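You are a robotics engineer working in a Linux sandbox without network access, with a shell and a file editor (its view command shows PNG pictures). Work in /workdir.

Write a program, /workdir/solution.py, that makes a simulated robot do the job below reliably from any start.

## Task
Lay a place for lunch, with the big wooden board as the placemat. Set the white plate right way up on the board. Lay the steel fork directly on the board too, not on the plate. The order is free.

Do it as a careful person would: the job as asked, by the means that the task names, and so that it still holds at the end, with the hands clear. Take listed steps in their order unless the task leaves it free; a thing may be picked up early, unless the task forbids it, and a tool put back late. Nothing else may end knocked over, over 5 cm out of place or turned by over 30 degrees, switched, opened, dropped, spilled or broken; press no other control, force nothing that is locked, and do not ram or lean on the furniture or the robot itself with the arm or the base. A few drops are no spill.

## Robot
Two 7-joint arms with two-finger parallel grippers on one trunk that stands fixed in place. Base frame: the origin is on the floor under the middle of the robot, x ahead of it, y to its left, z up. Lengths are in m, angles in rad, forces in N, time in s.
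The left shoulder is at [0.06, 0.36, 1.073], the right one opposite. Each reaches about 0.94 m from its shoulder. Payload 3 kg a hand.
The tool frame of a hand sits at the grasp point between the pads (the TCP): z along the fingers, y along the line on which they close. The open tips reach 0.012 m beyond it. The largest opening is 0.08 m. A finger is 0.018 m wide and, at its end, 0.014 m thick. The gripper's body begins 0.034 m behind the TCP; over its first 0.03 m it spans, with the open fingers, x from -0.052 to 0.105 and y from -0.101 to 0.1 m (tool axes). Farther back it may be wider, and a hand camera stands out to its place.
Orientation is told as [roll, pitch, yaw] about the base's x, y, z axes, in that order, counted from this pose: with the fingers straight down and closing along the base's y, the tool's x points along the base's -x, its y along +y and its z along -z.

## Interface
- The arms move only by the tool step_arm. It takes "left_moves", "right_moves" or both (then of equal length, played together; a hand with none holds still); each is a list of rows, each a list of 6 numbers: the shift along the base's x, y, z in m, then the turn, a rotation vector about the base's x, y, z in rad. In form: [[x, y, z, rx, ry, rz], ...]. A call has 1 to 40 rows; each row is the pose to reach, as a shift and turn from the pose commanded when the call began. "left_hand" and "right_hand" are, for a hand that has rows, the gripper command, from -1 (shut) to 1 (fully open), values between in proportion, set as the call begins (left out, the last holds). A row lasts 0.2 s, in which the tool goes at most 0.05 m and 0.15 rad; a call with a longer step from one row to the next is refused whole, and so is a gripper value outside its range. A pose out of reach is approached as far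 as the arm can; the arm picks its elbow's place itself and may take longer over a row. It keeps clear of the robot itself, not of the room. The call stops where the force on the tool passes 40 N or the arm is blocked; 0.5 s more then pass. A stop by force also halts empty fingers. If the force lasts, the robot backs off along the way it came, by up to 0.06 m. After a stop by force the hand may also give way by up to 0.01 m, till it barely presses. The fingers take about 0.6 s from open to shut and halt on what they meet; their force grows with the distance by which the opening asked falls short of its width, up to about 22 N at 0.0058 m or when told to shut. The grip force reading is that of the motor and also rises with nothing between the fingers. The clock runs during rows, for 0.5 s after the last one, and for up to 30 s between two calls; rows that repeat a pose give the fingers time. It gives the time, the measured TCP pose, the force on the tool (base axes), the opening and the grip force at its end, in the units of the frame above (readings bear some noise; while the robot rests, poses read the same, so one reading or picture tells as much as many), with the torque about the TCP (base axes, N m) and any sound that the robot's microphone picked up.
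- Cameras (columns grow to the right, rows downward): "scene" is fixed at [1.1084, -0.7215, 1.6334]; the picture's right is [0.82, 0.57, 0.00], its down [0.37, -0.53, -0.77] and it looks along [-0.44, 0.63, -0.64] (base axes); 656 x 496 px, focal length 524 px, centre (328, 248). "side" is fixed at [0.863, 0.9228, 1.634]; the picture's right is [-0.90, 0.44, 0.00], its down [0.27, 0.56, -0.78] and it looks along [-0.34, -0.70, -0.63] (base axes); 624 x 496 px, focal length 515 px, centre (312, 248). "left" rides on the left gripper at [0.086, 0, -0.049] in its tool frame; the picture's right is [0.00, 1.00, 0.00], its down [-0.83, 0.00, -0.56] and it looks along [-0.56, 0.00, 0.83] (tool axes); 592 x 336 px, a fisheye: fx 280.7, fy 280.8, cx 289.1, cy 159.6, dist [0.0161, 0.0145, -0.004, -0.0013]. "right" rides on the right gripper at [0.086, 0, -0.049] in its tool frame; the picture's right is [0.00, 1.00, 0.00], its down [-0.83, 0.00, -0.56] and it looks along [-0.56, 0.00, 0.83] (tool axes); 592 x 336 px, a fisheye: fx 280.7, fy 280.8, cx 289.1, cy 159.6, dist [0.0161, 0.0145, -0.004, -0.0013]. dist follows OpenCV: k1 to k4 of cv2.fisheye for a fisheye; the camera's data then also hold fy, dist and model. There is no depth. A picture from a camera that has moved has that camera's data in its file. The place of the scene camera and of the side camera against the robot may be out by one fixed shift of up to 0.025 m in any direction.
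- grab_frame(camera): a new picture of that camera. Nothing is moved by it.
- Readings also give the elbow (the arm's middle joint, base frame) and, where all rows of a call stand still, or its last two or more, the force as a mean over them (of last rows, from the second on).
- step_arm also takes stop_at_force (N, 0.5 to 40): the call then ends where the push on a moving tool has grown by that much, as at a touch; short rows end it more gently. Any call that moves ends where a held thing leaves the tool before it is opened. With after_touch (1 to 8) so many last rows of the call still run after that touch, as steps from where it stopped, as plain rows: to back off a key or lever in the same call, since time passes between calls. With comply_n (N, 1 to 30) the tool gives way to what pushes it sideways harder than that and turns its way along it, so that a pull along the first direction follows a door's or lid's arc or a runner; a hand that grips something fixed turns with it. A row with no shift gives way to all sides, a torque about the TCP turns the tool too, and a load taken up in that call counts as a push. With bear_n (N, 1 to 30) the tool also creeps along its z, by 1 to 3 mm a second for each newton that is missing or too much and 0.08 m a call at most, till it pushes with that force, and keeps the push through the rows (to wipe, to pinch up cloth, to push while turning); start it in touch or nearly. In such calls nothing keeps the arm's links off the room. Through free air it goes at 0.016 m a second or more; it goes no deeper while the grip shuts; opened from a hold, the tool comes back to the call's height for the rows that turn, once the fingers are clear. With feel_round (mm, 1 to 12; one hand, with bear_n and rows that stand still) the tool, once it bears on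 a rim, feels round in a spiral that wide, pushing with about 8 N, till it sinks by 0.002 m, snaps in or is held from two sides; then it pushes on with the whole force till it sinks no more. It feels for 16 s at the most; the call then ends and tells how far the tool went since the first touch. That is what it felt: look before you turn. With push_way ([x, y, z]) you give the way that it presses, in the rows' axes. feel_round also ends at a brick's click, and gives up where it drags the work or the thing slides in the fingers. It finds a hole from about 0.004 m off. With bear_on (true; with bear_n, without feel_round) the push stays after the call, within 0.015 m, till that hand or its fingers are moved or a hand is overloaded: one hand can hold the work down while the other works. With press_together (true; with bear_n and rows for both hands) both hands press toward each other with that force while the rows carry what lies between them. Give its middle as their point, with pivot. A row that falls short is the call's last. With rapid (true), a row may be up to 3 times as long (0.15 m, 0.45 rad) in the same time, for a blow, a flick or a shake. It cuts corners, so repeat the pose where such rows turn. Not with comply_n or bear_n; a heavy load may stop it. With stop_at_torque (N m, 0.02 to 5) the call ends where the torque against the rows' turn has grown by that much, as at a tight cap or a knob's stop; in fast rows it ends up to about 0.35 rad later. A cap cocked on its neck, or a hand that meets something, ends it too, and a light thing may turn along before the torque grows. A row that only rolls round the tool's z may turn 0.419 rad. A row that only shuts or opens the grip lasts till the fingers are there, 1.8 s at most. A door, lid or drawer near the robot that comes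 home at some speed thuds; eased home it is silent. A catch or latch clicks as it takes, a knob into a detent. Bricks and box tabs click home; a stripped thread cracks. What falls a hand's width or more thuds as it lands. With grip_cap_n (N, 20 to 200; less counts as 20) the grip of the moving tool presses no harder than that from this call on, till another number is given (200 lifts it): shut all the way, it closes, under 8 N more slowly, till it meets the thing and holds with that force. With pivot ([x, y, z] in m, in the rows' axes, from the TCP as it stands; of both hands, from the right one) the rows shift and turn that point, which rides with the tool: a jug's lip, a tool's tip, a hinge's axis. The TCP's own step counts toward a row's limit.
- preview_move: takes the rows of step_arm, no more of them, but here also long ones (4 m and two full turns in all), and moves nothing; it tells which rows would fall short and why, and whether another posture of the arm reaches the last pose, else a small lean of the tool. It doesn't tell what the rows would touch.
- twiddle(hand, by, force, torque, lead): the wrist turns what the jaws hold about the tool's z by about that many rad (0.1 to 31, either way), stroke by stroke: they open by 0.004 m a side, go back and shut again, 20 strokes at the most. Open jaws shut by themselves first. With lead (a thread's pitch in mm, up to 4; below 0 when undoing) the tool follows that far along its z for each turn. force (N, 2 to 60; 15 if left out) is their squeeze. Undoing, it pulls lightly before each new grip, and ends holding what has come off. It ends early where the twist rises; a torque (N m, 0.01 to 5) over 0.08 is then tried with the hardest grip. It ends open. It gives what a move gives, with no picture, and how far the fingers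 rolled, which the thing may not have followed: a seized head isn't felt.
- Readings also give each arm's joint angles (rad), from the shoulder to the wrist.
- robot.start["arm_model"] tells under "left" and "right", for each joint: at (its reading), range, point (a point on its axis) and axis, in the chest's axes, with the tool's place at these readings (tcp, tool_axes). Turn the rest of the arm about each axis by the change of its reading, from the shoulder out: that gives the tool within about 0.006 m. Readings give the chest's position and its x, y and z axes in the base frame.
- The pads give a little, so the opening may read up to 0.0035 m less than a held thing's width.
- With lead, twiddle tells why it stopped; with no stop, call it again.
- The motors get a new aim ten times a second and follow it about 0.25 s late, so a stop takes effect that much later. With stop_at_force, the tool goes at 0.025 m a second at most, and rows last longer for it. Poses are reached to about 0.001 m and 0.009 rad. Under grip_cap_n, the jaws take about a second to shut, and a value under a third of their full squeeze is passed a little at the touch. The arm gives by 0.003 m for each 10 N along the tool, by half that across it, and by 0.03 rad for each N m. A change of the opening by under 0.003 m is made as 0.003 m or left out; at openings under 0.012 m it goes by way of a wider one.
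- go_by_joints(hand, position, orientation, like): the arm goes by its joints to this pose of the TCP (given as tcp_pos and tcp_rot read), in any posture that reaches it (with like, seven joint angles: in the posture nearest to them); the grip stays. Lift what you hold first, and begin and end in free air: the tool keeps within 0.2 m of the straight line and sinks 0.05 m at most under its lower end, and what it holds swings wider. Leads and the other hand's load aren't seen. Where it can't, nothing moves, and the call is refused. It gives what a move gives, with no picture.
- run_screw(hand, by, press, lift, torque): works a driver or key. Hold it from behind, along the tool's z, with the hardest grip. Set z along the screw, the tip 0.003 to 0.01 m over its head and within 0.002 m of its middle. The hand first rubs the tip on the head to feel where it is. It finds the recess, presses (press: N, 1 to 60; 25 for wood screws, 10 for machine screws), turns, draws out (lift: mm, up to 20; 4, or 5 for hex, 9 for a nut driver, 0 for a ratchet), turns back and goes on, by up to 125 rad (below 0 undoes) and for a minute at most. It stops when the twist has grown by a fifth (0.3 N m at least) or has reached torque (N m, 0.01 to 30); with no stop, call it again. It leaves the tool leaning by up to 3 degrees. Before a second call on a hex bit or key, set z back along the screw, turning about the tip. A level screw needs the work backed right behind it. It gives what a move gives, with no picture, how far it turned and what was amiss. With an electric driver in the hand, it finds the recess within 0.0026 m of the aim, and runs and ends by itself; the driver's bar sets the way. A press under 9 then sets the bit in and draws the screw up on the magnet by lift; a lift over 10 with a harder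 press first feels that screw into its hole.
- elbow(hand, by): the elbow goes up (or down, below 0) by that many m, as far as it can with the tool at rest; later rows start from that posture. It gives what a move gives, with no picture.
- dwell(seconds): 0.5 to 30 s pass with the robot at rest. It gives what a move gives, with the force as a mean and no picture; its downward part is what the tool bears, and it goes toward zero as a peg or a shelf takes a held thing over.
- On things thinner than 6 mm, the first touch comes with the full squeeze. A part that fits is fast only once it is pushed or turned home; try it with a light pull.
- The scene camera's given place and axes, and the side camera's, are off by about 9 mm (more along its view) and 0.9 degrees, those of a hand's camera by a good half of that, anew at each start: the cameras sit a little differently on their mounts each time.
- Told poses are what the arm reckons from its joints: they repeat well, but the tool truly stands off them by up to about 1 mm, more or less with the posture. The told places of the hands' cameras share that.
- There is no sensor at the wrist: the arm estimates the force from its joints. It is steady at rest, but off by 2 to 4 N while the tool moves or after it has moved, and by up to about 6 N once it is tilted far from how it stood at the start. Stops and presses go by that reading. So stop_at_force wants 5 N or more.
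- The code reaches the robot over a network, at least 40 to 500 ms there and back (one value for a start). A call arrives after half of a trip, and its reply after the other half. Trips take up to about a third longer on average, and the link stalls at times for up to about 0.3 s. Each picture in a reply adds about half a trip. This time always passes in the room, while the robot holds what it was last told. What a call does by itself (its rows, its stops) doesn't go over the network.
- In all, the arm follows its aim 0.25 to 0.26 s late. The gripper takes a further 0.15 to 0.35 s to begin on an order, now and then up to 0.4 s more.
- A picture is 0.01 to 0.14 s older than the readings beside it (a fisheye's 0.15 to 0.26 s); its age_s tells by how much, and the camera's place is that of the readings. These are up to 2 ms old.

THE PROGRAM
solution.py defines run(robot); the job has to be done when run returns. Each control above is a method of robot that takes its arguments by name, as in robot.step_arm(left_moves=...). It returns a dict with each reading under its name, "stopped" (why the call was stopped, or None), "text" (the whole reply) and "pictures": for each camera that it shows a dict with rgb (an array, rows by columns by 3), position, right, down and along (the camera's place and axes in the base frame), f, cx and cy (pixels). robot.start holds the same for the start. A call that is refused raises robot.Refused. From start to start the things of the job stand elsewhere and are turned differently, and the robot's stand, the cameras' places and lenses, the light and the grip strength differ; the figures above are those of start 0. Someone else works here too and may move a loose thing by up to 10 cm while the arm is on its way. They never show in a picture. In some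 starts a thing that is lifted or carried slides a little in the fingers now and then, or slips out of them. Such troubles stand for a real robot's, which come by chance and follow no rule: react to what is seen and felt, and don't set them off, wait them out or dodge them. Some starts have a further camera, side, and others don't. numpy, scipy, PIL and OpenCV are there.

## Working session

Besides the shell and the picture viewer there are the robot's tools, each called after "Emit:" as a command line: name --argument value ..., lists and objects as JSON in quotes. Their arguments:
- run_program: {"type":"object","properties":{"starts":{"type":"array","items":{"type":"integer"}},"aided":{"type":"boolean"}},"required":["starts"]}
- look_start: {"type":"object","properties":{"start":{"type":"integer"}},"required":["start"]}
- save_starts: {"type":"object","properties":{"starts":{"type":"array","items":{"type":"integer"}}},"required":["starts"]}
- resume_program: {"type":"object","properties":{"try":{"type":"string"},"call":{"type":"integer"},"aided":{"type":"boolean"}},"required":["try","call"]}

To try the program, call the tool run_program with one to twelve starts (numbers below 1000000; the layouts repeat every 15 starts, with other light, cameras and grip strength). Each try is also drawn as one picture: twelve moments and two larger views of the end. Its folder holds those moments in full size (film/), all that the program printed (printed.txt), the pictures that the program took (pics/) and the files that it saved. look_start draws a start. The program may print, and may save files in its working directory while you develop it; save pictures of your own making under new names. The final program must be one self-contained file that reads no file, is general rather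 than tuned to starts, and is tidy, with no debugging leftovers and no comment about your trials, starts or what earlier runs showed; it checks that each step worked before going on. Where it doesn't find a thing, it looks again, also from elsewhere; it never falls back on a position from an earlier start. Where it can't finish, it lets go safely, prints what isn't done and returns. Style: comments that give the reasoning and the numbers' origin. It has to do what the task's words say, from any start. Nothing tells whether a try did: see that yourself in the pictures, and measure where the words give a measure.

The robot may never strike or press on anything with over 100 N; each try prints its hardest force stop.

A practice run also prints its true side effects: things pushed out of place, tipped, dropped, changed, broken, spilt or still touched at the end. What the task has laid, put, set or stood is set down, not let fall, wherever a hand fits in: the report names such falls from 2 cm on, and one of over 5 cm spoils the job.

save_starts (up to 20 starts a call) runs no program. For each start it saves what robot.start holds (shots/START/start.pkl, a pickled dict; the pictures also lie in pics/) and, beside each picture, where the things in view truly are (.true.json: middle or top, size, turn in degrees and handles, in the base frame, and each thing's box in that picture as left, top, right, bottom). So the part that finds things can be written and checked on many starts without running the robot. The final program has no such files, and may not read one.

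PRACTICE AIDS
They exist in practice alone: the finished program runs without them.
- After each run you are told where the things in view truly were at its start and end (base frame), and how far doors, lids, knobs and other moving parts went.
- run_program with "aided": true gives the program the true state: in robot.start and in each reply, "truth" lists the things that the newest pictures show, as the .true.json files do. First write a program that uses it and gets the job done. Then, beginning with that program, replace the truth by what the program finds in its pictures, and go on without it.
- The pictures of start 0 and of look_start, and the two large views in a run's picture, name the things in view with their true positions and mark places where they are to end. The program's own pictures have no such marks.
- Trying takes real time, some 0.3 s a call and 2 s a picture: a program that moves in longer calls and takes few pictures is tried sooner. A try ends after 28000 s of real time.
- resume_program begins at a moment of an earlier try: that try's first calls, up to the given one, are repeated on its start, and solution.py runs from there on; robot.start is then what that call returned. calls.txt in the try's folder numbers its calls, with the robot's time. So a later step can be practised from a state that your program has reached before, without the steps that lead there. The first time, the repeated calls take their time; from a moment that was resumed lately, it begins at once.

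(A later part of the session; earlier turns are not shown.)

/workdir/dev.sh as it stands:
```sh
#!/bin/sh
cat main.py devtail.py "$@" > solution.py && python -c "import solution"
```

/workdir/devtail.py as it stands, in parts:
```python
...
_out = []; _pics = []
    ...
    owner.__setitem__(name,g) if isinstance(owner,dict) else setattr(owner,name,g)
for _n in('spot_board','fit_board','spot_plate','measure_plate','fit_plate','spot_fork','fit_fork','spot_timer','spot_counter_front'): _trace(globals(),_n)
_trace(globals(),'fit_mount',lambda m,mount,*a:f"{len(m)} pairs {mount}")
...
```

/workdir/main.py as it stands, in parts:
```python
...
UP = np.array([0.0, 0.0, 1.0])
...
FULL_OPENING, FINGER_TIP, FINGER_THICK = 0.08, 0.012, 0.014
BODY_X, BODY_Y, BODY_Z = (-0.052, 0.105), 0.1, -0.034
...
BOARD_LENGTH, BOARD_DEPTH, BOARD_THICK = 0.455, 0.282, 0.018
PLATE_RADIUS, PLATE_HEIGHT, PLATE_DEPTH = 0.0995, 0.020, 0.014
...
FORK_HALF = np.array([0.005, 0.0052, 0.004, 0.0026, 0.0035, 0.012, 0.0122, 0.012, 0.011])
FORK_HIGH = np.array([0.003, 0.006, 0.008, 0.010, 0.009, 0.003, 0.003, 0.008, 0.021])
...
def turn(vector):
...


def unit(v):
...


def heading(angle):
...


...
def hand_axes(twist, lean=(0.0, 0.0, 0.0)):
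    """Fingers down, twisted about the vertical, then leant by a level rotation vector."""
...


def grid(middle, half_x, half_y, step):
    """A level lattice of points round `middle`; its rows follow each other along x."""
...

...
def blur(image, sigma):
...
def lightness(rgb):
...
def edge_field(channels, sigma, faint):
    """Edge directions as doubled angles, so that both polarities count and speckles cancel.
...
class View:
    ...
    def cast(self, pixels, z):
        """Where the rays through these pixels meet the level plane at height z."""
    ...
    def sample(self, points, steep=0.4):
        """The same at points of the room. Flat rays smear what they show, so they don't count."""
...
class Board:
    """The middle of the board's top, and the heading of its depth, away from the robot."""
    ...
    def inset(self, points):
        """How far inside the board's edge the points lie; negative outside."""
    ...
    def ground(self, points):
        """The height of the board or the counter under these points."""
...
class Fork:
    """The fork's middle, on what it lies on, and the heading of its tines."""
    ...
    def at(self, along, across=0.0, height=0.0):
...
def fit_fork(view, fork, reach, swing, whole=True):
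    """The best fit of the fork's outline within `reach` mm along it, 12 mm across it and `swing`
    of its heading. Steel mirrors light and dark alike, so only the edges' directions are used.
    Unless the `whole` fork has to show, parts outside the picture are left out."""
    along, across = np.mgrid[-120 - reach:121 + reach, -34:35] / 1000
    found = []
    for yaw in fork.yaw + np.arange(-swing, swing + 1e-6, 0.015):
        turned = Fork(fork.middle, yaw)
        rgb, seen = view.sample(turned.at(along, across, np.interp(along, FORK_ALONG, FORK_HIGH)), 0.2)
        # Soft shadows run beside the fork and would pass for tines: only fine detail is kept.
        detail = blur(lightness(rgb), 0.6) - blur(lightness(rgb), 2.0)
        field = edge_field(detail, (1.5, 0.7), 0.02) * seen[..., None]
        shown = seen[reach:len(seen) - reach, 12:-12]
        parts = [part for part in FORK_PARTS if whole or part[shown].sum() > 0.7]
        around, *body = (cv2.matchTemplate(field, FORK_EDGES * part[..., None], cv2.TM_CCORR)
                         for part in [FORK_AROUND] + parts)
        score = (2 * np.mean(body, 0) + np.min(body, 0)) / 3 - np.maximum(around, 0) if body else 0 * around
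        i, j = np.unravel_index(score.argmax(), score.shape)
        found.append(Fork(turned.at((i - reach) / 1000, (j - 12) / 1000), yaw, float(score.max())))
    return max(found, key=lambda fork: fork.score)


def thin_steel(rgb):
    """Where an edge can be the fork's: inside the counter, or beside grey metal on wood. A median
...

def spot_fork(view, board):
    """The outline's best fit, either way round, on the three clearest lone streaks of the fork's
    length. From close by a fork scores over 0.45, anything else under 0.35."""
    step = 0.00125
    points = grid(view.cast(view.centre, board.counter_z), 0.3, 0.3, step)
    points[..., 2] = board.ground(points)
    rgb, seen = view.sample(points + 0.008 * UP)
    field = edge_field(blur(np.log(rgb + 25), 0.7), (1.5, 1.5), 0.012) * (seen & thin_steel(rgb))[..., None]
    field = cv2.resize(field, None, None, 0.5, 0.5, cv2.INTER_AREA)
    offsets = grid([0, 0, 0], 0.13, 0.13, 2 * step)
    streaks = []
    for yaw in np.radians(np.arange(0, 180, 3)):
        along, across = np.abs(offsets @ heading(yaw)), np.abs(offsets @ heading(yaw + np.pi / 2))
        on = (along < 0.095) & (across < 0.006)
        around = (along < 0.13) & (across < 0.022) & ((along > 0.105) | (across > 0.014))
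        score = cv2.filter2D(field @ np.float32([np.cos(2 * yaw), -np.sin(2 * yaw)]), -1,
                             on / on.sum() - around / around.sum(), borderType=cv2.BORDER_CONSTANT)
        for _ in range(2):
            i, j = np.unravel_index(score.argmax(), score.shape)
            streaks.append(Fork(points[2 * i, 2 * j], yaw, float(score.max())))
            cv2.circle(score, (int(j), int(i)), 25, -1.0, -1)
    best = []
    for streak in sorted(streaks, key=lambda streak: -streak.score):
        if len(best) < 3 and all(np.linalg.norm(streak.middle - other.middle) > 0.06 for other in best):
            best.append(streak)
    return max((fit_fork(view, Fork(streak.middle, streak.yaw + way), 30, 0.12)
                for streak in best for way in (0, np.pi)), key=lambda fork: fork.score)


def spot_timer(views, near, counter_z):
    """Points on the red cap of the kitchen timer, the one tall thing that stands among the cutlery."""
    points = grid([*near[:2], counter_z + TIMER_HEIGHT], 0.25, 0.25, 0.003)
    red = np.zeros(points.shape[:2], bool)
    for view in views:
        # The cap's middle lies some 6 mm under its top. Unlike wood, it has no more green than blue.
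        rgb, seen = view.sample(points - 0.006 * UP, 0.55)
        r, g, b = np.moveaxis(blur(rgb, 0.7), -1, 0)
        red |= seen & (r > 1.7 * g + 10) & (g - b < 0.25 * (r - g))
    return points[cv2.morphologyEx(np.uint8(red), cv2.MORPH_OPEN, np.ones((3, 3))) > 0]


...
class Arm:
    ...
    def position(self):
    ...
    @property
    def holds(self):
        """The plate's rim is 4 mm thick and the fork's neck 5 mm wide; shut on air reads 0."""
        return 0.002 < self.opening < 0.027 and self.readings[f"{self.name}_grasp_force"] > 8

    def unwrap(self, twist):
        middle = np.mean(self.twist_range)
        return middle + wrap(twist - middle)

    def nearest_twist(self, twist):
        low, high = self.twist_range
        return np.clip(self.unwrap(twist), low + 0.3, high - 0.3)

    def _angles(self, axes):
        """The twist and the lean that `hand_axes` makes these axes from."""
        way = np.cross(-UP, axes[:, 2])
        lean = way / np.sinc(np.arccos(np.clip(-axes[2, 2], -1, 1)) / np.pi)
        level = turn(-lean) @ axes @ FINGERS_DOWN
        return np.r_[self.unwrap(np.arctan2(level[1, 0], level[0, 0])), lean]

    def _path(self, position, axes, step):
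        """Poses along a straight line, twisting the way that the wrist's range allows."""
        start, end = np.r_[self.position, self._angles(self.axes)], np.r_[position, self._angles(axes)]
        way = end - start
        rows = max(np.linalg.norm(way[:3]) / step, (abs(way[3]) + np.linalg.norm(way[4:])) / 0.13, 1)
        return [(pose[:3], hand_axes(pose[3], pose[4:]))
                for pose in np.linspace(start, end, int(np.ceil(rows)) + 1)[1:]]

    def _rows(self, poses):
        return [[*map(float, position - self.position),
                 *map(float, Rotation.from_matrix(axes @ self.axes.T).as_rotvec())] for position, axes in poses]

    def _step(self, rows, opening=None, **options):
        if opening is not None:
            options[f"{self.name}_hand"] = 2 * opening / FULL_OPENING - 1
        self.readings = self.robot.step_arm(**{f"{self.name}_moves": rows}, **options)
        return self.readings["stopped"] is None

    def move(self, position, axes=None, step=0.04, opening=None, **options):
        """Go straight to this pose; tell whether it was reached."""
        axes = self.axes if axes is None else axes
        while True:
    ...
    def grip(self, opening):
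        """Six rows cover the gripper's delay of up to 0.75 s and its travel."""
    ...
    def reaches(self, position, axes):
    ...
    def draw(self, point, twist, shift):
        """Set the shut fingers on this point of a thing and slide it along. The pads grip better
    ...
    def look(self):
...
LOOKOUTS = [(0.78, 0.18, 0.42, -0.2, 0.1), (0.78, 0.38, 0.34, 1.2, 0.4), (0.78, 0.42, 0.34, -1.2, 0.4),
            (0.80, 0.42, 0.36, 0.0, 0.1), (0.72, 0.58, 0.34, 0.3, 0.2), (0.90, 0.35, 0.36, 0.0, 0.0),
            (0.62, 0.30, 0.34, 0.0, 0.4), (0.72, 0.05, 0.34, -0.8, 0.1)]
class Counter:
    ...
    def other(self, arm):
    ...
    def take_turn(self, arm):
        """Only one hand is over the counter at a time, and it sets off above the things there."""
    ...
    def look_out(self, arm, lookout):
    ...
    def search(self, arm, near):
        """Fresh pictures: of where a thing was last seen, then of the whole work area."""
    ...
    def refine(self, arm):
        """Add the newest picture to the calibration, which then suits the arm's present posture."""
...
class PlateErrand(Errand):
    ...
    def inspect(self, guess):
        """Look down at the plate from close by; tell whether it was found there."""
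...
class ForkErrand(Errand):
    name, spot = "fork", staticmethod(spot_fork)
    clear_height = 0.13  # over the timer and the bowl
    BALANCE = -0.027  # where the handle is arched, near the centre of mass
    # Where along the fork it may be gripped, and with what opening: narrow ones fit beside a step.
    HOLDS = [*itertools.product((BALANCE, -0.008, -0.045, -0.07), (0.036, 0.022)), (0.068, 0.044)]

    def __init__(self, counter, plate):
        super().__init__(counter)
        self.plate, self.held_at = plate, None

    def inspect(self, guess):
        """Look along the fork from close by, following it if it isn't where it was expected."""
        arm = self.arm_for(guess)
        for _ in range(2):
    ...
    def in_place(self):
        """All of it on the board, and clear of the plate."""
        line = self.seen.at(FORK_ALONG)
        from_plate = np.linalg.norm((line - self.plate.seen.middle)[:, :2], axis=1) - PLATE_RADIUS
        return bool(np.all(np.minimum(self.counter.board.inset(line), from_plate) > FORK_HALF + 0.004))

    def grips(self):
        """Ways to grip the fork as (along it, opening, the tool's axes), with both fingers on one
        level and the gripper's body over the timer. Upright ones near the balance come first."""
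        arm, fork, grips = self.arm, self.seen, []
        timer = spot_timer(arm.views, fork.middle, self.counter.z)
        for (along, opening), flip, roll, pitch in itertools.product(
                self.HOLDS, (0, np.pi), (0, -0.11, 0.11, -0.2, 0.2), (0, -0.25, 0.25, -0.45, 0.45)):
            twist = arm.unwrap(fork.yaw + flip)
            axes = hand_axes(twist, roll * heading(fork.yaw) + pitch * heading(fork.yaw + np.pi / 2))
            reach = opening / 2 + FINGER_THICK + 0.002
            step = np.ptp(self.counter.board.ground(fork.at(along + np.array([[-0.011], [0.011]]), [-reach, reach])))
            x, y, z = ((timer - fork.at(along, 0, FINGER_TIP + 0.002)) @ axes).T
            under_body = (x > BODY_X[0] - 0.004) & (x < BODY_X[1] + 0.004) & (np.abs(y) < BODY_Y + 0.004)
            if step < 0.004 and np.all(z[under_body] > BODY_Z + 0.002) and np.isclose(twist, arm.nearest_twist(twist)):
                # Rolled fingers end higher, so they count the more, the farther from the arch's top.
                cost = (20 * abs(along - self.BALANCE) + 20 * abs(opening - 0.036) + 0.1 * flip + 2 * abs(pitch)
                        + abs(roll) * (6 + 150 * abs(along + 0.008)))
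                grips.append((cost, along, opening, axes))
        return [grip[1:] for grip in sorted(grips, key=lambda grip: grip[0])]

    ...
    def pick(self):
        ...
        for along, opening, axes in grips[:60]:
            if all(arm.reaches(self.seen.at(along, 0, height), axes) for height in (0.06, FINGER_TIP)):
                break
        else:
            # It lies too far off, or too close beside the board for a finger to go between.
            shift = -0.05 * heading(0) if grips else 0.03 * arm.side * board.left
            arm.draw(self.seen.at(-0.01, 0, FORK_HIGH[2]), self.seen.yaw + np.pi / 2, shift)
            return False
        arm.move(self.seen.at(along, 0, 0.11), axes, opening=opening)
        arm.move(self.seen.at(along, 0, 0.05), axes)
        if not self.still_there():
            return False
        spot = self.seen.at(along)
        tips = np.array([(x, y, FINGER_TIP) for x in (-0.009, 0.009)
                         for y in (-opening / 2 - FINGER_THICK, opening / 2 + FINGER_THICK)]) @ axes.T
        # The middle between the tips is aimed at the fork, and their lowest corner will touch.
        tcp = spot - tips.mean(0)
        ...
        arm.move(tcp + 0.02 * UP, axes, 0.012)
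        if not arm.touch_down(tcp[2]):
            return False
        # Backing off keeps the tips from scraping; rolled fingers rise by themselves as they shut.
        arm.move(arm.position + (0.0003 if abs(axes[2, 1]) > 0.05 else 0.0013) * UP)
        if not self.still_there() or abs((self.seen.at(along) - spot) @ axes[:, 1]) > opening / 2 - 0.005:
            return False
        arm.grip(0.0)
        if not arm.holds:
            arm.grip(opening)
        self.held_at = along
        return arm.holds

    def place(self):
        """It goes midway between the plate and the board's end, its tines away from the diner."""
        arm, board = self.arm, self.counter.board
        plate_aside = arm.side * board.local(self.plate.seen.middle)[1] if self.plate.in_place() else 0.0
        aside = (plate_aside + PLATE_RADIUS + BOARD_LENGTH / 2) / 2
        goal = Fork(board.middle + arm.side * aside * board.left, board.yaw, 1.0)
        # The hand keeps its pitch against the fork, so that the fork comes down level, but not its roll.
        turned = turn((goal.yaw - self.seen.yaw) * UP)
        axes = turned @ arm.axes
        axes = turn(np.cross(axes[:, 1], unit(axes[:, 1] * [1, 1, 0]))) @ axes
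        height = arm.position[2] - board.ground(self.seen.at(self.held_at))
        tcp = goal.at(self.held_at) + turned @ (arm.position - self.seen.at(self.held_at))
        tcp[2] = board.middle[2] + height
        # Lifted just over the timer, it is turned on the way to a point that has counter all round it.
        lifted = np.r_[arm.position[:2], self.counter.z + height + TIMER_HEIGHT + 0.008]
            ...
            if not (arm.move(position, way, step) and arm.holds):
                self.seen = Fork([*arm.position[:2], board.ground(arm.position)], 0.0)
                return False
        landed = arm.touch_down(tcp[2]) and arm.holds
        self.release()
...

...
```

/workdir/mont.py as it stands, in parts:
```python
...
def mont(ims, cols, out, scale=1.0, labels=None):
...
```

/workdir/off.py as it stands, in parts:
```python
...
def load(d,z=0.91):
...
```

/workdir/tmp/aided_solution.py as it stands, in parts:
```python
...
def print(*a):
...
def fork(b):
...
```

```bash
cd /workdir && cat > t21.py <<'E'
import glob,re,os
n=0
for d in sorted(glob.glob('runs/*')):
    f=d+'/out.txt' if os.path.exists(d+'/out.txt') else d+'/printed.txt'
    t=open(f).read().split('\n')
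    n+=1
    for i,l in enumerate(t):
        if 'held thing left' in l and not l.startswith('STOP'):
            prev=[x for x in t[max(0,i-8):i] if re.match(r'\d+ t=',x)]
            g=lambda x: (re.search(r'(left|right) (\[.*?\])',x) or [0,0,'?'])[2]
            nxt=[re.sub(r'.*Fork','',x).strip() for x in t[i:] if 'spot_fork' in x][:2]
            print(d[5:],[g(x) for x in prev[-2:]],'->',g(l),re.search(r'row \d+',l)[0] if re.search(r'row \d+',l) else '',nxt[-1:])
print(n)
E
python t21.py | sed "s/'//g; s/, / /g" | cut -c1-200
```

```text
004_start102 [] -> [0.7905 -0.4949 0.9775] row 5 []
004_start105 [] -> [0.7644 -0.4275 0.9845] row 6 []
005_start107 [] -> [0.7453 -0.3397 0.9812] row 6 []
012_start220 [[0.7669 -0.3097 0.9896] [0.7323 -0.2461 0.9905]] -> [0.732 -0.2461 0.9998] row 1 [([ 0.7539 -0.2484  0.9292] -0.015 s=0.61)]
012_start222 [[0.7903 -0.495 0.9246] [0.7903 -0.4949 0.9246]] -> [0.791 -0.4943 0.9784] row 5 [([ 0.7836 -0.5096  0.9102] -1.967 s=0.69)]
012_start224 [[0.7158 -0.5449 0.9244] [0.7158 -0.5449 0.9243]] -> [0.7153 -0.5455 0.9755] row 5 [([ 0.7174 -0.5272  0.9119] 1.481 s=0.74)]
012_start224 [[0.7157 -0.5515 0.9244] [0.7157 -0.5515 0.9244]] -> [0.7153 -0.551 0.9642] row 4 [([ 0.7173 -0.53    0.9119] 1.511 s=0.77)]
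012_start225 [[0.7623 -0.507 0.9245] [0.7623 -0.507 0.9244]] -> [0.7623 -0.5065 0.9695] row 5 [([ 0.7715 -0.5229  0.9067] -1.01 s=0.78)]
015_start246 [[0.8026 -0.5638 0.9221] [0.8026 -0.5638 0.9221]] -> [0.8022 -0.5636 0.9864] row 6 [([ 0.8145 -0.5645  0.9091] -0.023 s=0.70)]
016_start252 [[0.8238 -0.476 0.925] [0.8232 -0.476 0.9904]] -> [0.8014 -0.4212 0.9896] row 8 [([ 0.7921 -0.4276  0.9101] -1.249 s=0.80)]
80
```

```bash
cd /workdir && cat > t22.py <<'E'
from off import *
from mont import mont
import cv2
B={250:(.72,-.035),253:(.67,-.085),255:(.77,-.035),256:(.67,-.135)}
ims=[];lab=[]
for s in B:
    L,V,mounts,_=load(f'runs/016_start{s}')
    board=M.Board([*B[s],0.928],0)
    R=[k for k,e in enumerate(L) if e['cam']=='right']
    for a in R[:3]:
        b=[k for k in R[3:] if np.linalg.norm(V[k].place-V[a].place)<0.004]
        if not b: ims.append(np.zeros((10,10,3),np.uint8)); lab.append('');continue
        b=b[0]
        pts=M.grid([B[s][0]+0.03,B[s][1]-0.27,0.91],0.16,0.26,0.00125); pts[...,2]=board.ground(pts)
        (ra,sa),(rb,sb)=(V[k].sample(pts) for k in (a,b))
        d=np.log(M.blur(rb,0.8)+25)-np.log(M.blur(ra,0.8)+25)
        d=d-cv2.GaussianBlur(d,(0,0),6)
        im=np.uint8(np.clip(np.sqrt((d**2).mean(2))*1500,0,255))*(sa&sb)
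        ims.append(im); lab.append(f'{s} {a}-{b} {np.linalg.norm(V[b].place-V[a].place)*1000:.1f}mm')
mont(ims,3,'tmp/m.png',1.0,lab)
E
python t22.py
```

```text
(no output)
```

View /workdir/tmp/m.png

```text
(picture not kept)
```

```bash
cd /workdir && python - <<'E'
from off import *
L,V,mounts,_=load('runs/016_start253')
for k,e in enumerate(L):
    if e['cam']=='right': print(k,V[k].told_place,V[k].told_axes[:,2])
E
```

```text
3 [ 0.5842 -0.2188  1.2706] [ 0.4656  0.0928 -0.8801]
4 [ 0.6941 -0.3168  1.2234] [ 0.2517 -0.1905 -0.9489]
5 [ 0.7555 -0.4808  1.2336] [ 0.0661  0.182  -0.9811]
10 [ 0.7746 -0.4156  1.1009] [ 0.1036 -0.552  -0.8274]
11 [ 0.7859 -0.468   1.0294] [ 0.0553 -0.3401 -0.9388]
12 [ 0.7874 -0.4712  0.9942] [ 0.0561 -0.3285 -0.9428]
13 [ 0.5342 -0.3294  1.2083] [ 0.4311  0.0031 -0.9023]
14 [ 0.5644 -0.3808  1.1015] [ 0.5063  0.239  -0.8286]
15 [ 0.5485 -0.3976  1.0092] [ 0.4913  0.2712 -0.8277]
16 [ 0.5434 -0.3222  1.2088] [ 0.4337  0.0004 -0.901 ]
17 [ 0.5971 -0.4335  1.2089] [ 0.2657  0.3373 -0.9031]
18 [ 0.5842 -0.2186  1.2809] [ 0.4645  0.0933 -0.8806]
19 [ 0.6934 -0.3169  1.2335] [ 0.2546 -0.1881 -0.9486]
20 [ 0.7536 -0.4804  1.2429] [ 0.0747  0.1793 -0.9809]
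21 [ 0.631  -0.4188  1.2285] [ 0.4761  0.0005 -0.8794]
22 [ 0.5944 -0.5422  1.2244] [ 0.3686 -0.1108 -0.9229]
23 [ 0.6973 -0.3498  1.209 ] [ 0.5606  0.0026 -0.8281]
24 [ 0.5542 -0.2995  1.2445] [ 0.1941 -0.005  -0.981 ]
25 [ 0.607  -0.1658  1.2105] [ 0.3282  0.3433 -0.88  ]
```

```bash
cd /workdir && sed -i 's/<0.004\]/<0.02]/' t22.py && python t22.py
```

```text
(no output)
```

View /workdir/tmp/m.png

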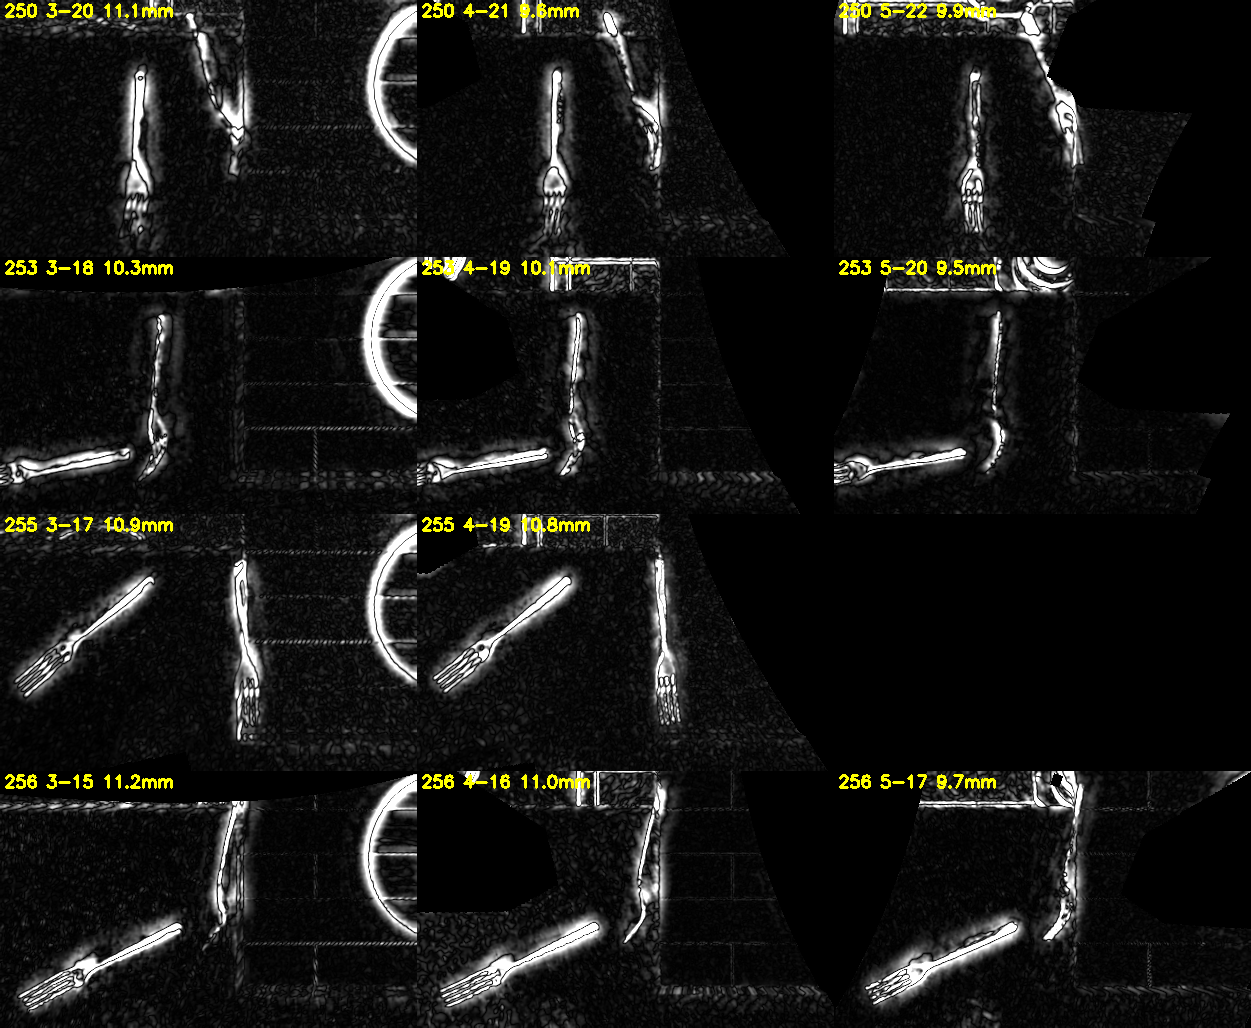

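```bash
cd /workdir && cp main.py tmp/main_v4.py && python - <<'E'
s=open('main.py').read()
old=s[s.index('def spot_fork(view, board):'):s.index('def spot_timer(')]
new='''def ground_grid(middle, board):
    """A fine lattice on the counter and the board, 0.6 square."""
    points = grid(middle, 0.3, 0.3, 0.00125)
    points[..., 2] = board.ground(points)
    return points


def fork_edges(view, points):
    """The colours, where they are seen, and the edges, at the height of the fork's arch."""
    rgb, seen = view.sample(points + 0.008 * UP)
    return rgb, seen, edge_field(blur(np.log(rgb + 25), 0.7), (1.5, 1.5), 0.012)


def spot_streaks(points, field):
    """Lone streaks of the fork's length among these edges, the clearest first."""
    points, field = points[::2, ::2], cv2.resize(np.float32(field), None, None, 0.5, 0.5, cv2.INTER_AREA)
    offsets = grid([0, 0, 0], 0.13, 0.13, points[1, 0, 0] - points[0, 0, 0])
    streaks = []
    for yaw in np.radians(np.arange(0, 180, 3)):
        along, across = np.abs(offsets @ heading(yaw)), np.abs(offsets @ heading(yaw + np.pi / 2))
        on = (along < 0.095) & (across < 0.006)
        around = (along < 0.13) & (across < 0.022) & ((along > 0.105) | (across > 0.014))
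        score = cv2.filter2D(field @ np.float32([np.cos(2 * yaw), -np.sin(2 * yaw)]), -1,
                             on / on.sum() - around / around.sum(), borderType=cv2.BORDER_CONSTANT)
        for _ in range(2):
            i, j = np.unravel_index(score.argmax(), score.shape)
            streaks.append(Fork(points[i, j], yaw, float(score.max())))
            cv2.circle(score, (int(j), int(i)), 25, -1.0, -1)
    return sorted(streaks, key=lambda streak: -streak.score)


def spot_fork(view, board):
    """The outline's best fit, either way round, on the three clearest streaks. From close by a
    fork that lies flat scores over 0.45, anything else under 0.35."""
    points = ground_grid(view.cast(view.centre, board.counter_z), board)
    rgb, seen, field = fork_edges(view, points)
    best = []
    for streak in spot_streaks(points, field * (seen & thin_steel(rgb))[..., None]):
        if len(best) < 3 and all(np.linalg.norm(streak.middle - other.middle) > 0.06 for other in best):
            best.append(streak)
    return max((fit_fork(view, Fork(streak.middle, streak.yaw + way), 30, 0.12)
                for streak in best for way in (0, np.pi)), key=lambda fork: fork.score)


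def spot_new_streak(befores, afters, points, allowed):
    """The clearest streak that earlier pictures from the same places lack. This finds a fork
    however it lies. Changes broader than 1 cm are shadows, and are left out."""
    total, count = 0.0, 0.0
    for before, after in zip(befores, afters):
        (old, seen_before, _), (new, seen, field) = fork_edges(before, points), fork_edges(after, points)
        change = lightness(new) - lightness(old)
        changed = blur(np.abs(blur(change, 0.8) - blur(change, 6.0)), 1.5) > 0.04
        seen = seen & seen_before & allowed
        total, count = total + field * (seen & changed)[..., None], count + seen[..., None]
    return spot_streaks(points, total / np.maximum(count, 2))[0]


'''
open('main.py','w').write(s.replace(old,new))
E
cat > t23.py <<'E'
from off import *
B={250:(.72,-.035,(0.702,-0.3,22)),253:(.67,-.085,(0.709,-0.418,0)),255:(.77,-.035,(0.791,-0.259,4)),256:(.67,-.135,(0.655,-0.38,-8))}
for s in B:
    L,V,mounts,_=load(f'runs/016_start{s}')
    board=M.Board([*B[s][:2],0.928],0)
    R=[k for k,e in enumerate(L) if e['cam']=='right']
    pairs=[(a,next((k for k in R[3:] if np.linalg.norm(V[k].place-V[a].place)<0.02),None)) for a in R[:3]]
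    pairs=[p for p in pairs if p[1]]
    pts=M.ground_grid([B[s][0],B[s][1]-0.25,0.91],board)
    plate=board.middle+[-0.03,0.03,0]
    allowed=(pts[...,0]>board.middle[0]-0.09)&(np.linalg.norm((pts-plate)[...,:2],axis=-1)>0.125)
    got=[]
    ss=M.spot_streaks
    M.spot_streaks=lambda p,f:(got.append(ss(p,f)),got[-1])[1]
    f=M.spot_new_streak([V[a] for a,b in pairs],[V[b] for a,b in pairs],pts,allowed)
    M.spot_streaks=ss
    o=next(x for x in got[0] if np.linalg.norm(x.middle-f.middle)>0.1)
    print(s,len(pairs),f.middle,round(np.degrees(f.yaw)),round(f.score,2),'truth',B[s][2],'| other',o.middle,round(o.score,2))
E
python t23.py
```

```text
250 3 [ 0.72   -0.2925  0.91  ] 18 0.37 truth (0.702, -0.3, 22) | other [ 0.795  -0.3725  0.91  ] 0.1
253 3 [ 0.7075 -0.4175  0.91  ] 177 0.47 truth (0.709, -0.418, 0) | other [ 0.585 -0.435  0.91 ] 0.27
255 2 [ 0.79   -0.2625  0.928 ] 0 0.6 truth (0.791, -0.259, 4) | other [ 0.685  -0.2525  0.928 ] 0.17
256 3 [ 0.585 -0.475  0.91 ] 90 0.4 truth (0.655, -0.38, -8) | other [ 0.655  -0.3825  0.91  ] 0.31
```

```bash
cd /workdir && sed -i 's/board.middle\[0\]-0.09)/board.middle[0]-0.07)/' t23.py && python t23.py && cat > t24.py <<'E'
import glob,re
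# where were moved forks noticed?
for d in sorted(glob.glob('runs/01[2-6]*')):
    t=[l for l in open(d+'/out.txt') if re.search('fit_fork|pick_fork|spot_fork|grasp_fork',l)]
    s=' '.join(('L'+re.search(r's=(\S+)\)',l)[1] if 'fit_fork' in l else 'S' if 'spot_fork' in l else '|'+l.split()[2][0]) for l in t[2:])
    if '|F' in s and '254' not in d: print(d[5:],s[:100])
E
python t24.py
```

```text
250 3 [ 0.73 -0.29  0.91] 18 0.33 truth (0.702, -0.3, 22) | other [ 0.795  -0.3725  0.91  ] 0.1
253 3 [ 0.7075 -0.4175  0.91  ] 177 0.44 truth (0.709, -0.418, 0) | other [ 0.6075 -0.42    0.91  ] 0.19
255 2 [ 0.795  -0.2625  0.928 ] 0 0.6 truth (0.791, -0.259, 4) | other [ 0.685 -0.25   0.928] 0.17
256 3 [ 0.6725 -0.385   0.91  ] 174 0.29 truth (0.655, -0.38, -8) | other [ 0.94   -0.5775  0.91  ] 0.11
015_start241 S L0.01 |F S S L0.77 L0.68 |T S
015_start242 S L0.11 |F S S L0.74 L0.72 |T S
015_start244 S L0.05 |F S S L0.72 L0.72 |T S
016_start249 S L0.02 |F S S L0.73 L0.69 |T S S |F S L0.74 L0.69 |T S
016_start250 S L0.02 |F S S L0.63 L0.68 |T S S S S S S S S S S S S S S S S S S S S S S S S S
016_start252 S L0.28 |F S S L0.74 L0.55 |T S S L0.80 L0.62 |T S
016_start253 S L0.80 L0.69 |T S S L0.11 |F S S S S S S S S S S S S S S S S S S
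```

```bash
cd /workdir && python - <<'E'
s=open('main.py').read()
def rep(old,new):
    global s
    assert s.count(old)==1,(s.count(old),old)
    s=s.replace(old,new)
rep('''        parts = [part for part in FORK_PARTS if whole or part[shown].sum() > 0.7]
''','''        parts = [part for part in FORK_PARTS if whole or part[shown].sum() > 0.7]
        if not parts:
            return fork
''')
rep('''np.maximum(around, 0) if body else 0 * around''','''np.maximum(around, 0)''')
rep('''    HOLDS = [*itertools.product((BALANCE, -0.008, -0.045, -0.07), (0.036, 0.022)), (0.068, 0.044)]
''','''    HOLDS = [*itertools.product((BALANCE, -0.008, -0.045, 0.012, -0.07), (0.036, 0.022)), (0.068, 0.044)]
''')
rep('''        self.plate, self.held_at = plate, None
''','''        self.plate, self.held_at, self.missed = plate, None, []

    def from_plate(self, points):
        return np.linalg.norm((points - self.plate.seen.middle)[..., :2], axis=-1) - PLATE_RADIUS

    def find(self):
        """A fork that fell may lie on its side or against the board's edge, where its outline doesn't
        fit. It still shows as a streak that the survey's pictures lack, and is nudged flat."""
        counter = self.counter
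        for _ in range(3):
            if self.seen.score > 0.25 and self.inspect(self.seen):
                return
            counter.take_turn(self.arm)
            views = [counter.look_out(self.arm, lookout) for lookout in LOOKOUTS[:3]]
            points = ground_grid(self.seen.middle, counter.board)
            open_ground = (points[..., 0] > counter.front + 0.02) & (self.from_plate(points) > 0.015)
            streak = spot_new_streak(self.arm.views[:3], views, points, open_ground)
            if streak.score < 0.2:
                break
            if self.inspect(streak):
                return
            self.nudge(streak)
        super().find()

    def nudge(self, fork):
        """Slide it towards open ground, on the board or beside it, and sideways, which tips it flat."""
        arm, board = self.arm, self.counter.board
        aside = BOARD_LENGTH / 2 + (-0.08 if board.inset(fork.middle) > 0 else 0.1)
        way = unit((board.middle + 0.03 * board.back + arm.side * aside * board.left - fork.middle) * [1, 1, 0])
        across = heading(fork.yaw + np.pi / 2)
        shift = 0.025 * (way + across * np.sign(way @ across))
        arm.draw(fork.at(0, 0, FORK_HIGH[3]), fork.yaw + np.pi / 2, shift)
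        self.seen = Fork(fork.middle + shift, fork.yaw, 1.0)
''')
rep('''        from_plate = np.linalg.norm((line - self.plate.seen.middle)[:, :2], axis=1) - PLATE_RADIUS
        return bool(np.all(np.minimum(self.counter.board.inset(line), from_plate) > FORK_HALF + 0.004))
''','''        return all(np.minimum(self.counter.board.inset(line), self.from_plate(line)) > FORK_HALF + 0.004)
''')
old=s[s.index('    def grips(self):'):s.index('        arm.move(self.seen.at(along, 0, 0.11), axes, opening=opening)')]
new='''    def holds(self):
        """The holds that leave both fingers room to come down, and haven't just been missed."""
        fork, board = self.seen, self.counter.board
        for along, opening in self.HOLDS:
            spot, reach = fork.at(along), opening / 2 + FINGER_THICK + 0.002
            fingers = fork.at(along + np.array([[-0.011], [0.011]]), [-reach, reach])
            if (board.ground(fingers).max() < board.ground(spot) + 0.002 and self.from_plate(fingers).min() > 0
                    and all(np.linalg.norm((spot - missed)[:2]) > 0.008 for missed in self.missed)):
                yield along, opening

    def grips(self):
        """Ways to grip the fork as (along it, opening, the tool's axes) that keep the gripper's body
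        over the timer. Upright ones near the balance come first."""
        arm, fork, grips = self.arm, self.seen, []
        timer = spot_timer(arm.views, fork.middle, self.counter.z)
        for (along, opening), flip, roll, pitch in itertools.product(
                self.holds(), (0, np.pi), (0, -0.11, 0.11, -0.2, 0.2), (0, -0.25, 0.25, -0.45, 0.45)):
            twist = arm.unwrap(fork.yaw + flip)
            axes = hand_axes(twist, roll * heading(fork.yaw) + pitch * heading(fork.yaw + np.pi / 2))
            x, y, z = ((timer - fork.at(along, 0, FINGER_TIP + 0.002)) @ axes).T
            under_body = (x > BODY_X[0] - 0.004) & (x < BODY_X[1] + 0.004) & (np.abs(y) < BODY_Y + 0.004)
            if np.all(z[under_body] > BODY_Z + 0.002) and np.isclose(twist, arm.nearest_twist(twist)):
                # Rolled fingers end higher, so they count the more, the farther from the arch's top.
                cost = (20 * abs(along - self.BALANCE) + 20 * abs(opening - 0.036) + 0.1 * flip + 2 * abs(pitch)
                        + abs(roll) * (6 + 150 * abs(along + 0.008)))
                grips.append((cost, along, opening, axes))
        return [grip[1:] for grip in sorted(grips, key=lambda grip: grip[0])]

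    def still_there(self):
        fork = fit_fork(self.arm.look(), self.seen, 9, 0.06, whole=False)
        if fork.score > 0.35:
            self.seen = fork
        return fork.score > 0.35

    def pick(self):
        arm, board = self.arm, self.counter.board
        self.counter.refine(arm)
        for along, opening, axes in self.grips()[:60]:
            if all(arm.reaches(self.seen.at(along, 0, height), axes) for height in (0.06, FINGER_TIP)):
                break
        else:
            # It lies too far off, or too close beside something for a finger to go between.
            self.nudge(self.seen)
            return False
        # Across the board's edge, it is the level of the part to be gripped that counts.
        self.seen.middle[2] = board.ground(self.seen.at(along))
        self.missed.append(self.seen.at(along))
'''
rep(old,new)
rep('''        if not arm.holds:
            arm.grip(opening)
        self.held_at = along
        return arm.holds
''','''        if not arm.holds:
            arm.grip(opening)
            return False
        self.held_at, self.missed = along, []
        return True
''')
rep('''                self.seen = Fork([*arm.position[:2], board.ground(arm.position)], 0.0)
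''','''                yaw = np.arctan2(arm.axes[1, 1], arm.axes[0, 1]) - np.pi / 2
                self.seen = Fork([*arm.position[:2], board.ground(arm.position)], yaw, 1.0)
''')
open('main.py','w').write(s)
E
sed -i "s/'spot_timer','spot_counter_front')/'spot_timer','spot_counter_front','spot_new_streak')/" devtail.py
cat > x_dropfork.py <<'E'

# ---- test: drop the fork several times on its way
_place=ForkErrand.place; _left=[1]*3; ForkErrand.ATTEMPTS=16
def _dropping(self):
    if not _left: return _place(self)
    _left.pop(); arm=self.arm; board=self.counter.board
    rng=np.random.default_rng(int(abs(arm.position[0]*1e4+arm.position[1]*1e5))%10000)
    # where its middle is let go, relative to the board's right edge
    over=rng.uniform(*OVER); back=rng.uniform(*BACK); yaw=rng.uniform(*YAW)*rng.choice([-1,1]); h=rng.uniform(*HIGH)
    goal=Fork(board.middle+(over-BOARD_LENGTH/2)*board.left+back*board.back, board.yaw+yaw)
    turned=turn((goal.yaw-self.seen.yaw)*UP); axes=turned@arm.axes
    tcp=goal.at(self.held_at,0,h+0.012)
    lifted=np.r_[arm.position[:2],self.counter.z+0.08]
    for p,a,s in ((lifted,arm.axes,0.013),(np.r_[tcp[:2],lifted[2]],axes,0.03),(tcp,axes,0.02)):
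        if not(arm.move(p,a,s) and arm.holds): break
    arm.grip(0.03)
    _out.append(f'  DROP {np.round([over,back,yaw,h],3)}')
    yaw = np.arctan2(arm.axes[1, 1], arm.axes[0, 1]) - np.pi / 2
    self.seen = Fork([*arm.position[:2], board.ground(arm.position)], yaw, 1.0)
    return False
ForkErrand.place=_dropping
OVER=(-0.035,0.02); BACK=(0.0,0.05); YAW=(0,0.5); HIGH=(0.035,0.05)
E
cat > fsum.py <<'E'
import glob,re,sys
for d in sorted(glob.glob(f'runs/{sys.argv[1]}*')):
    o=[]; t=open(d+'/out.txt').read()
    for l in t[t.index('place_plate') if 'place_plate' in t else 0:].split('\n'):
        sc=re.search(r's=(\S+)\)',l); sc=sc[1].replace('0.','.') if sc else ''
        m=re.match(r'\d+ picture (\d+)',l)
        if m: k=m[1]
        if 'DROP' in l: o.append('\n   DROP'+re.sub(r'\s+',' ',l[6:]))
        elif 'spot_fork' in l: o.append(f'S{k}:'+sc)
        elif 'fit_fork' in l: o.append('L'+sc)
        elif 'new_streak' in l: o.append('N'+sc)
        elif 'draw_it' in l: o.append('DRAW')
        elif 'touch_down -> False' in l: o.append('notouch')
        elif 'pick_fork' in l: o.append('pick'+l.split()[2][0])
        elif 'place_fork' in l and 'in_place' not in l: o.append('place'+l.split()[2][0])
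        elif l.startswith('STOP'): o.append('STOP')
        elif 'Traceback' in l: o.append('TB')
    print(d[5:],' '.join(o))
E
./dev.sh x_dropfork.py
```

```text
(no output)
```

Emit:
run_program --starts '[257,258,259,260,261,262]'

```text
start 257: the program ran to its end; ended at 547 s after 417 calls; force stops 0; side effects: none; picture: runs/017_start257/film.png
truly, at the start (base frame, m): side plate middle [0.77, 0.35, 0.982], turned 180.0 degrees; large chopping board middle [0.72, -0.085, 0.919], turned -90.0 degrees; fork middle [0.834, -0.53, 0.921], turned -65.0 degrees; cereal bowl middle [0.77, 0.35, 0.944], turned 180.0 degrees; shallow drawer middle [0.841, 0.085, 0.775], slid to 0.0 (shut 0.0, open 0.37)
truly, at the end (base frame, m): side plate middle [0.69, -0.054, 0.938], turned 166.0 degrees; large chopping board middle [0.72, -0.085, 0.919], turned -90.0 degrees; fork middle [0.741, -0.324, 0.917], turned -3.0 degrees; dial middle [0.95, -0.45, 0.958], turned to 0.0 degrees (shut 0.0, open 355.0); kitchen timer middle [0.95, -0.45, 0.927], turned -90.0 degrees; cereal bowl middle [0.77, 0.35, 0.944], turned 180.0 degrees; steel mixing bowl middle [1.17, -0.37, 0.96], turned 180.0 degrees
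truly, parts that move: shallow drawer slides from 0 (shut) to 370 (open) mm: 0 at the start, 0 to 0 on the way, 0 at the end; toaster browning dial turns from 0 (shut) to 250 (open) degrees: 100 at the start, 100 to 100 on the way, 100 at the end; toaster cancel button slides from 0 (shut) to 2 (open) mm: -0 at the start, -0 to -0 on the way, -0 at the end; toaster lever slides from 0 (shut) to 76 (open) mm: -0 at the start, -0 to -0 on the way, -0 at the end; dial turns from 0 (shut) to 355 (open) degrees: 0 at the start, 0 to 0 on the way, 0 at the end; kettle switch turns from 0 (shut) to 14 (open) degrees: 0 at the start, 0 to 0 on the way, 0 at the end; food cupboard door turns from 0 (shut) to 98 (open) degrees: 0 at the start, 0 to 0 on the way, 0 at the end
The plate lies on the board.
Not done: the fork is not laid on the board.

start 258: the program ran to its end; ended at 318 s after 191 calls; force stops 0; side effects: none; picture: runs/017_start258/film.png
truly, at the start (base frame, m): side plate middle [0.77, 0.35, 0.982], turned 180.0 degrees; large chopping board middle [0.72, -0.085, 0.919], turned -90.0 degrees; fork middle [0.688, -0.533, 0.921], turned 61.0 degrees; cereal bowl middle [0.77, 0.35, 0.944], turned 180.0 degrees; dial middle [0.95, -0.45, 0.958], turned to 0.0 degrees (shut 0.0, open 355.0)
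truly, at the end (base frame, m): side plate middle [0.691, -0.054, 0.938], turned 165.0 degrees; large chopping board middle [0.72, -0.085, 0.919], turned -90.0 degrees; fork middle [0.736, -0.233, 0.939], turned -3.0 degrees; cereal bowl middle [0.77, 0.35, 0.944], turned -179.0 degrees
truly, parts that move: dial turns from 0 (shut) to 355 (open) degrees: 0 at the start, 0 to 0 on the way, 0 at the end; toaster browning dial turns from 0 (shut) to 250 (open) degrees: 100 at the start, 100 to 100 on the way, 100 at the end; toaster cancel button slides from 0 (shut) to 2 (open) mm: -0 at the start, -0 to -0 on the way, -0 at the end; toaster lever slides from 0 (shut) to 76 (open) mm: -0 at the start, -0 to -0 on the way, -0 at the end; shallow drawer slides from 0 (shut) to 370 (open) mm: 0 at the start, 0 to 0 on the way, 0 at the end; food cupboard door turns from 0 (shut) to 98 (open) degrees: 0 at the start, 0 to 0 on the way, 0 at the end
The plate lies on the board.
The fork lies on the board.

start 259: the program ran to its end; ended at 265 s after 168 calls; force stops 0; side effects: none; picture: runs/017_start259/film.png
truly, at the start (base frame, m): side plate middle [0.77, 0.35, 0.982], turned 180.0 degrees; large chopping board middle [0.72, -0.085, 0.919], turned -90.0 degrees; fork middle [0.755, -0.504, 0.921], turned 113.0 degrees; cereal bowl middle [0.77, 0.35, 0.944], turned 180.0 degrees
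truly, at the end (base frame, m): side plate middle [0.69, -0.053, 0.938], turned 165.0 degrees; large chopping board middle [0.72, -0.085, 0.919], turned -90.0 degrees; fork middle [0.714, -0.234, 0.939], turned -2.0 degrees; cereal bowl middle [0.77, 0.35, 0.944], turned 180.0 degrees
truly, parts that move: toaster browning dial turns from 0 (shut) to 250 (open) degrees: 100 at the start, 100 to 100 on the way, 100 at the end; toaster cancel button slides from 0 (shut) to 2 (open) mm: -0 at the start, -0 to -0 on the way, -0 at the end; toaster lever slides from 0 (shut) to 76 (open) mm: -0 at the start, -0 to -0 on the way, -0 at the end; dial turns from 0 (shut) to 355 (open) degrees: 0 at the start, 0 to 0 on the way, 0 at the end; shallow drawer slides from 0 (shut) to 370 (open) mm: 0 at the start, 0 to 0 on the way, 0 at the end
The plate lies on the board.
The fork lies on the board.

start 260: the program ran to its end; ended at 364 s after 234 calls; force stops 0; side effects: none; picture: runs/017_start260/film.png
truly, at the start (base frame, m): side plate middle [0.72, 0.4, 0.982], turned 180.0 degrees; large chopping board middle [0.67, -0.035, 0.919], turned -90.0 degrees; fork middle [0.65, -0.467, 0.921], turned 138.0 degrees; cereal bowl middle [0.72, 0.4, 0.944], turned 180.0 degrees; dial middle [0.9, -0.4, 0.958], turned to 0.0 degrees (shut 0.0, open 355.0); kitchen timer middle [0.9, -0.4, 0.927], turned -90.0 degrees
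truly, at the end (base frame, m): side plate middle [0.641, -0.004, 0.938], turned 160.0 degrees; large chopping board middle [0.67, -0.035, 0.919], turned -90.0 degrees; fork middle [0.665, -0.181, 0.939], turned -1.0 degrees; cereal bowl middle [0.72, 0.4, 0.944], turned 180.0 degrees
truly, parts that move: dial turns from 0 (shut) to 355 (open) degrees: 0 at the start, 0 to 0 on the way, 0 at the end; toaster browning dial turns from 0 (shut) to 250 (open) degrees: 100 at the start, 100 to 100 on the way, 100 at the end; toaster cancel button slides from 0 (shut) to 2 (open) mm: -0 at the start, -0 to -0 on the way, -0 at the end; toaster lever slides from 0 (shut) to 76 (open) mm: -0 at the start, -0 to -0 on the way, -0 at the end; shallow drawer slides from 0 (shut) to 370 (open) mm: 0 at the start, 0 to 0 on the way, 0 at the end; food cupboard door turns from 0 (shut) to 98 (open) degrees: 0 at the start, 0 to 0 on the way, 0 at the end
The plate lies on the board.
The fork lies on the board.

start 261: the program ran to its end; ended at 340 s after 228 calls; force stops 0; side effects: none; picture: runs/017_start261/film.png
truly, at the start (base frame, m): side plate middle [0.77, 0.35, 0.982], turned 180.0 degrees; large chopping board middle [0.72, -0.085, 0.919], turned -90.0 degrees; fork middle [0.829, -0.563, 0.921], turned 0.0 degrees; cereal bowl middle [0.77, 0.35, 0.944], turned 180.0 degrees
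truly, at the end (base frame, m): side plate middle [0.692, -0.056, 0.938], turned 165.0 degrees; large chopping board middle [0.72, -0.086, 0.919], turned -90.0 degrees; fork middle [0.719, -0.233, 0.939], turned -1.0 degrees; cereal bowl middle [0.77, 0.35, 0.944], turned 180.0 degrees
truly, parts that move: toaster browning dial turns from 0 (shut) to 250 (open) degrees: 100 at the start, 100 to 100 on the way, 100 at the end; toaster cancel button slides from 0 (shut) to 2 (open) mm: -0 at the start, -0 to -0 on the way, -0 at the end; toaster lever slides from 0 (shut) to 76 (open) mm: -0 at the start, -0 to -0 on the way, -0 at the end; dial turns from 0 (shut) to 355 (open) degrees: 0 at the start, 0 to 0 on the way, 0 at the end; shallow drawer slides from 0 (shut) to 370 (open) mm: 0 at the start, 0 to 0 on the way, 0 at the end; food cupboard door turns from 0 (shut) to 98 (open) degrees: 0 at the start, 0 to 0 on the way, 0 at the end
The plate lies on the board.
The fork lies on the board.

start 262: the program ran to its end; ended at 322 s after 204 calls; force stops 0; side effects: none; picture: runs/017_start262/film.png
truly, at the start (base frame, m): side plate middle [0.72, 0.35, 0.982], turned -180.0 degrees; large chopping board middle [0.67, -0.085, 0.919], turned -90.0 degrees; fork middle [0.751, -0.53, 0.921], turned 125.0 degrees; cereal bowl middle [0.72, 0.35, 0.944], turned -180.0 degrees
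truly, at the end (base frame, m): side plate middle [0.638, -0.053, 0.938], turned 165.0 degrees; large chopping board middle [0.67, -0.085, 0.919], turned -90.0 degrees; fork middle [0.661, -0.23, 0.939], turned -1.0 degrees; cereal bowl middle [0.72, 0.35, 0.944], turned 180.0 degrees
truly, parts that move: toaster browning dial turns from 0 (shut) to 250 (open) degrees: 100 at the start, 100 to 100 on the way, 100 at the end; toaster cancel button slides from 0 (shut) to 2 (open) mm: -0 at the start, -0 to -0 on the way, -0 at the end; toaster lever slides from 0 (shut) to 76 (open) mm: -0 at the start, -0 to -0 on the way, -0 at the end; dial turns from 0 (shut) to 355 (open) degrees: 0 at the start, 0 to 0 on the way, 0 at the end; shallow drawer slides from 0 (shut) to 370 (open) mm: 0 at the start, 0 to 0 on the way, 0 at the end
The plate lies on the board.
The fork lies on the board.
```

```bash
cd /workdir && python fsum.py 017
```

```text
017_start257 S10:.71 L.81 L.68 pickT 
   DROP [0.017 0.01 0.489 0.047] S13:.29 S14:.23 N.36 S18:.23 DRAW S19:.23 N.50 S23:.22 DRAW S24:.22 N.60 S28:.20 DRAW S29:.46 L.36 L.43 pickT 
   DROP [0.02 0.002 0.498 0.043] S32:.51 L.52 L.63 pickT 
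   DROP [-0.011 0.016 -0.247 0.046] S35:.41 DRAW pickF S36:.36 S37:.35 N.63 S41:.43 DRAW pickF S42:.46 DRAW pickF S43:.41 DRAW pickF S44:.47 DRAW pickF S45:.46 DRAW pickF S46:.47 DRAW pickF S47:.50 DRAW pickF S48:.44 DRAW pickF S49:.47 DRAW pickF S50:.41 DRAW pickF S51:.49 DRAW pickF S52:.45 DRAW pickF S53:.55
017_start258 S10:.72 L.06 pickF S12:.40 L.57 L.64 pickT 
   DROP [ 0.001 0.008 -0.376 0.037] S15:.43 L.26 pickF S17:.42 L.55 L.76 pickT 
   DROP [-0.006 0.014 0.403 0.036] S20:.73 L.61 L.57 pickT 
   DROP [-0.009 0. -0.261 0.038] S23:.64 L.42 L.47 pickT placeT S26:.64
017_start259 S10:.75 L.71 L.59 pickT 
   DROP [-0.022 0.019 -0.443 0.044] S13:.73 L.58 L.54 pickT 
   DROP [0.004 0.033 0.393 0.041] S16:.58 L.65 L.72 pickT 
   DROP [-0.018 0.05 0.41 0.047] S19:.57 L.76 L.76 pickT placeT S22:.63
017_start260 S10:.64 L.09 pickF S12:.53 L.68 L.66 pickT 
   DROP [-0.035 0.02 -0.332 0.044] S15:.65 DRAW pickF S16:.76 L.75 L.65 pickT 
   DROP [ 0.004 0.033 -0.068 0.042] S19:.21 N.54 S23:.44 L.37 L.69 pickT 
   DROP [-0.007 0.049 0.315 0.04 ] S26:.64 L.66 L.60 pickT STOP placeF S31:.63 L.77 L.75 pickT placeT S34:.66
017_start261 S10:.68 L.76 L.59 pickT 
   DROP [-0.027 0.021 -0.143 0.036] S13:.63 DRAW pickF S14:.80 L.77 L.63 pickT STOP 
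   DROP [-0.03 0.042 0.294 0.042] S19:.70 L.03 pickF S21:.66 L.76 L.64 pickT 
   DROP [0.008 0.039 0.255 0.041] S24:.24 N.37 S28:.21 DRAW S29:.61 L.75 L.70 pickT placeT S32:.59
017_start262 S10:.70 L.01 pickF S12:.69 L.77 L.68 pickT 
   DROP [-0.006 0.037 -0.474 0.048] S15:.62 L.52 L.49 pickT 
   DROP [0.016 0.006 0.141 0.037] S18:.64 L.70 L.64 pickT 
   DROP [0.006 0.028 0.414 0.048] S21:.62 L.37 L.78 pickT STOP placeF S26:.76 L.71 L.69 pickT placeT S29:.63
```

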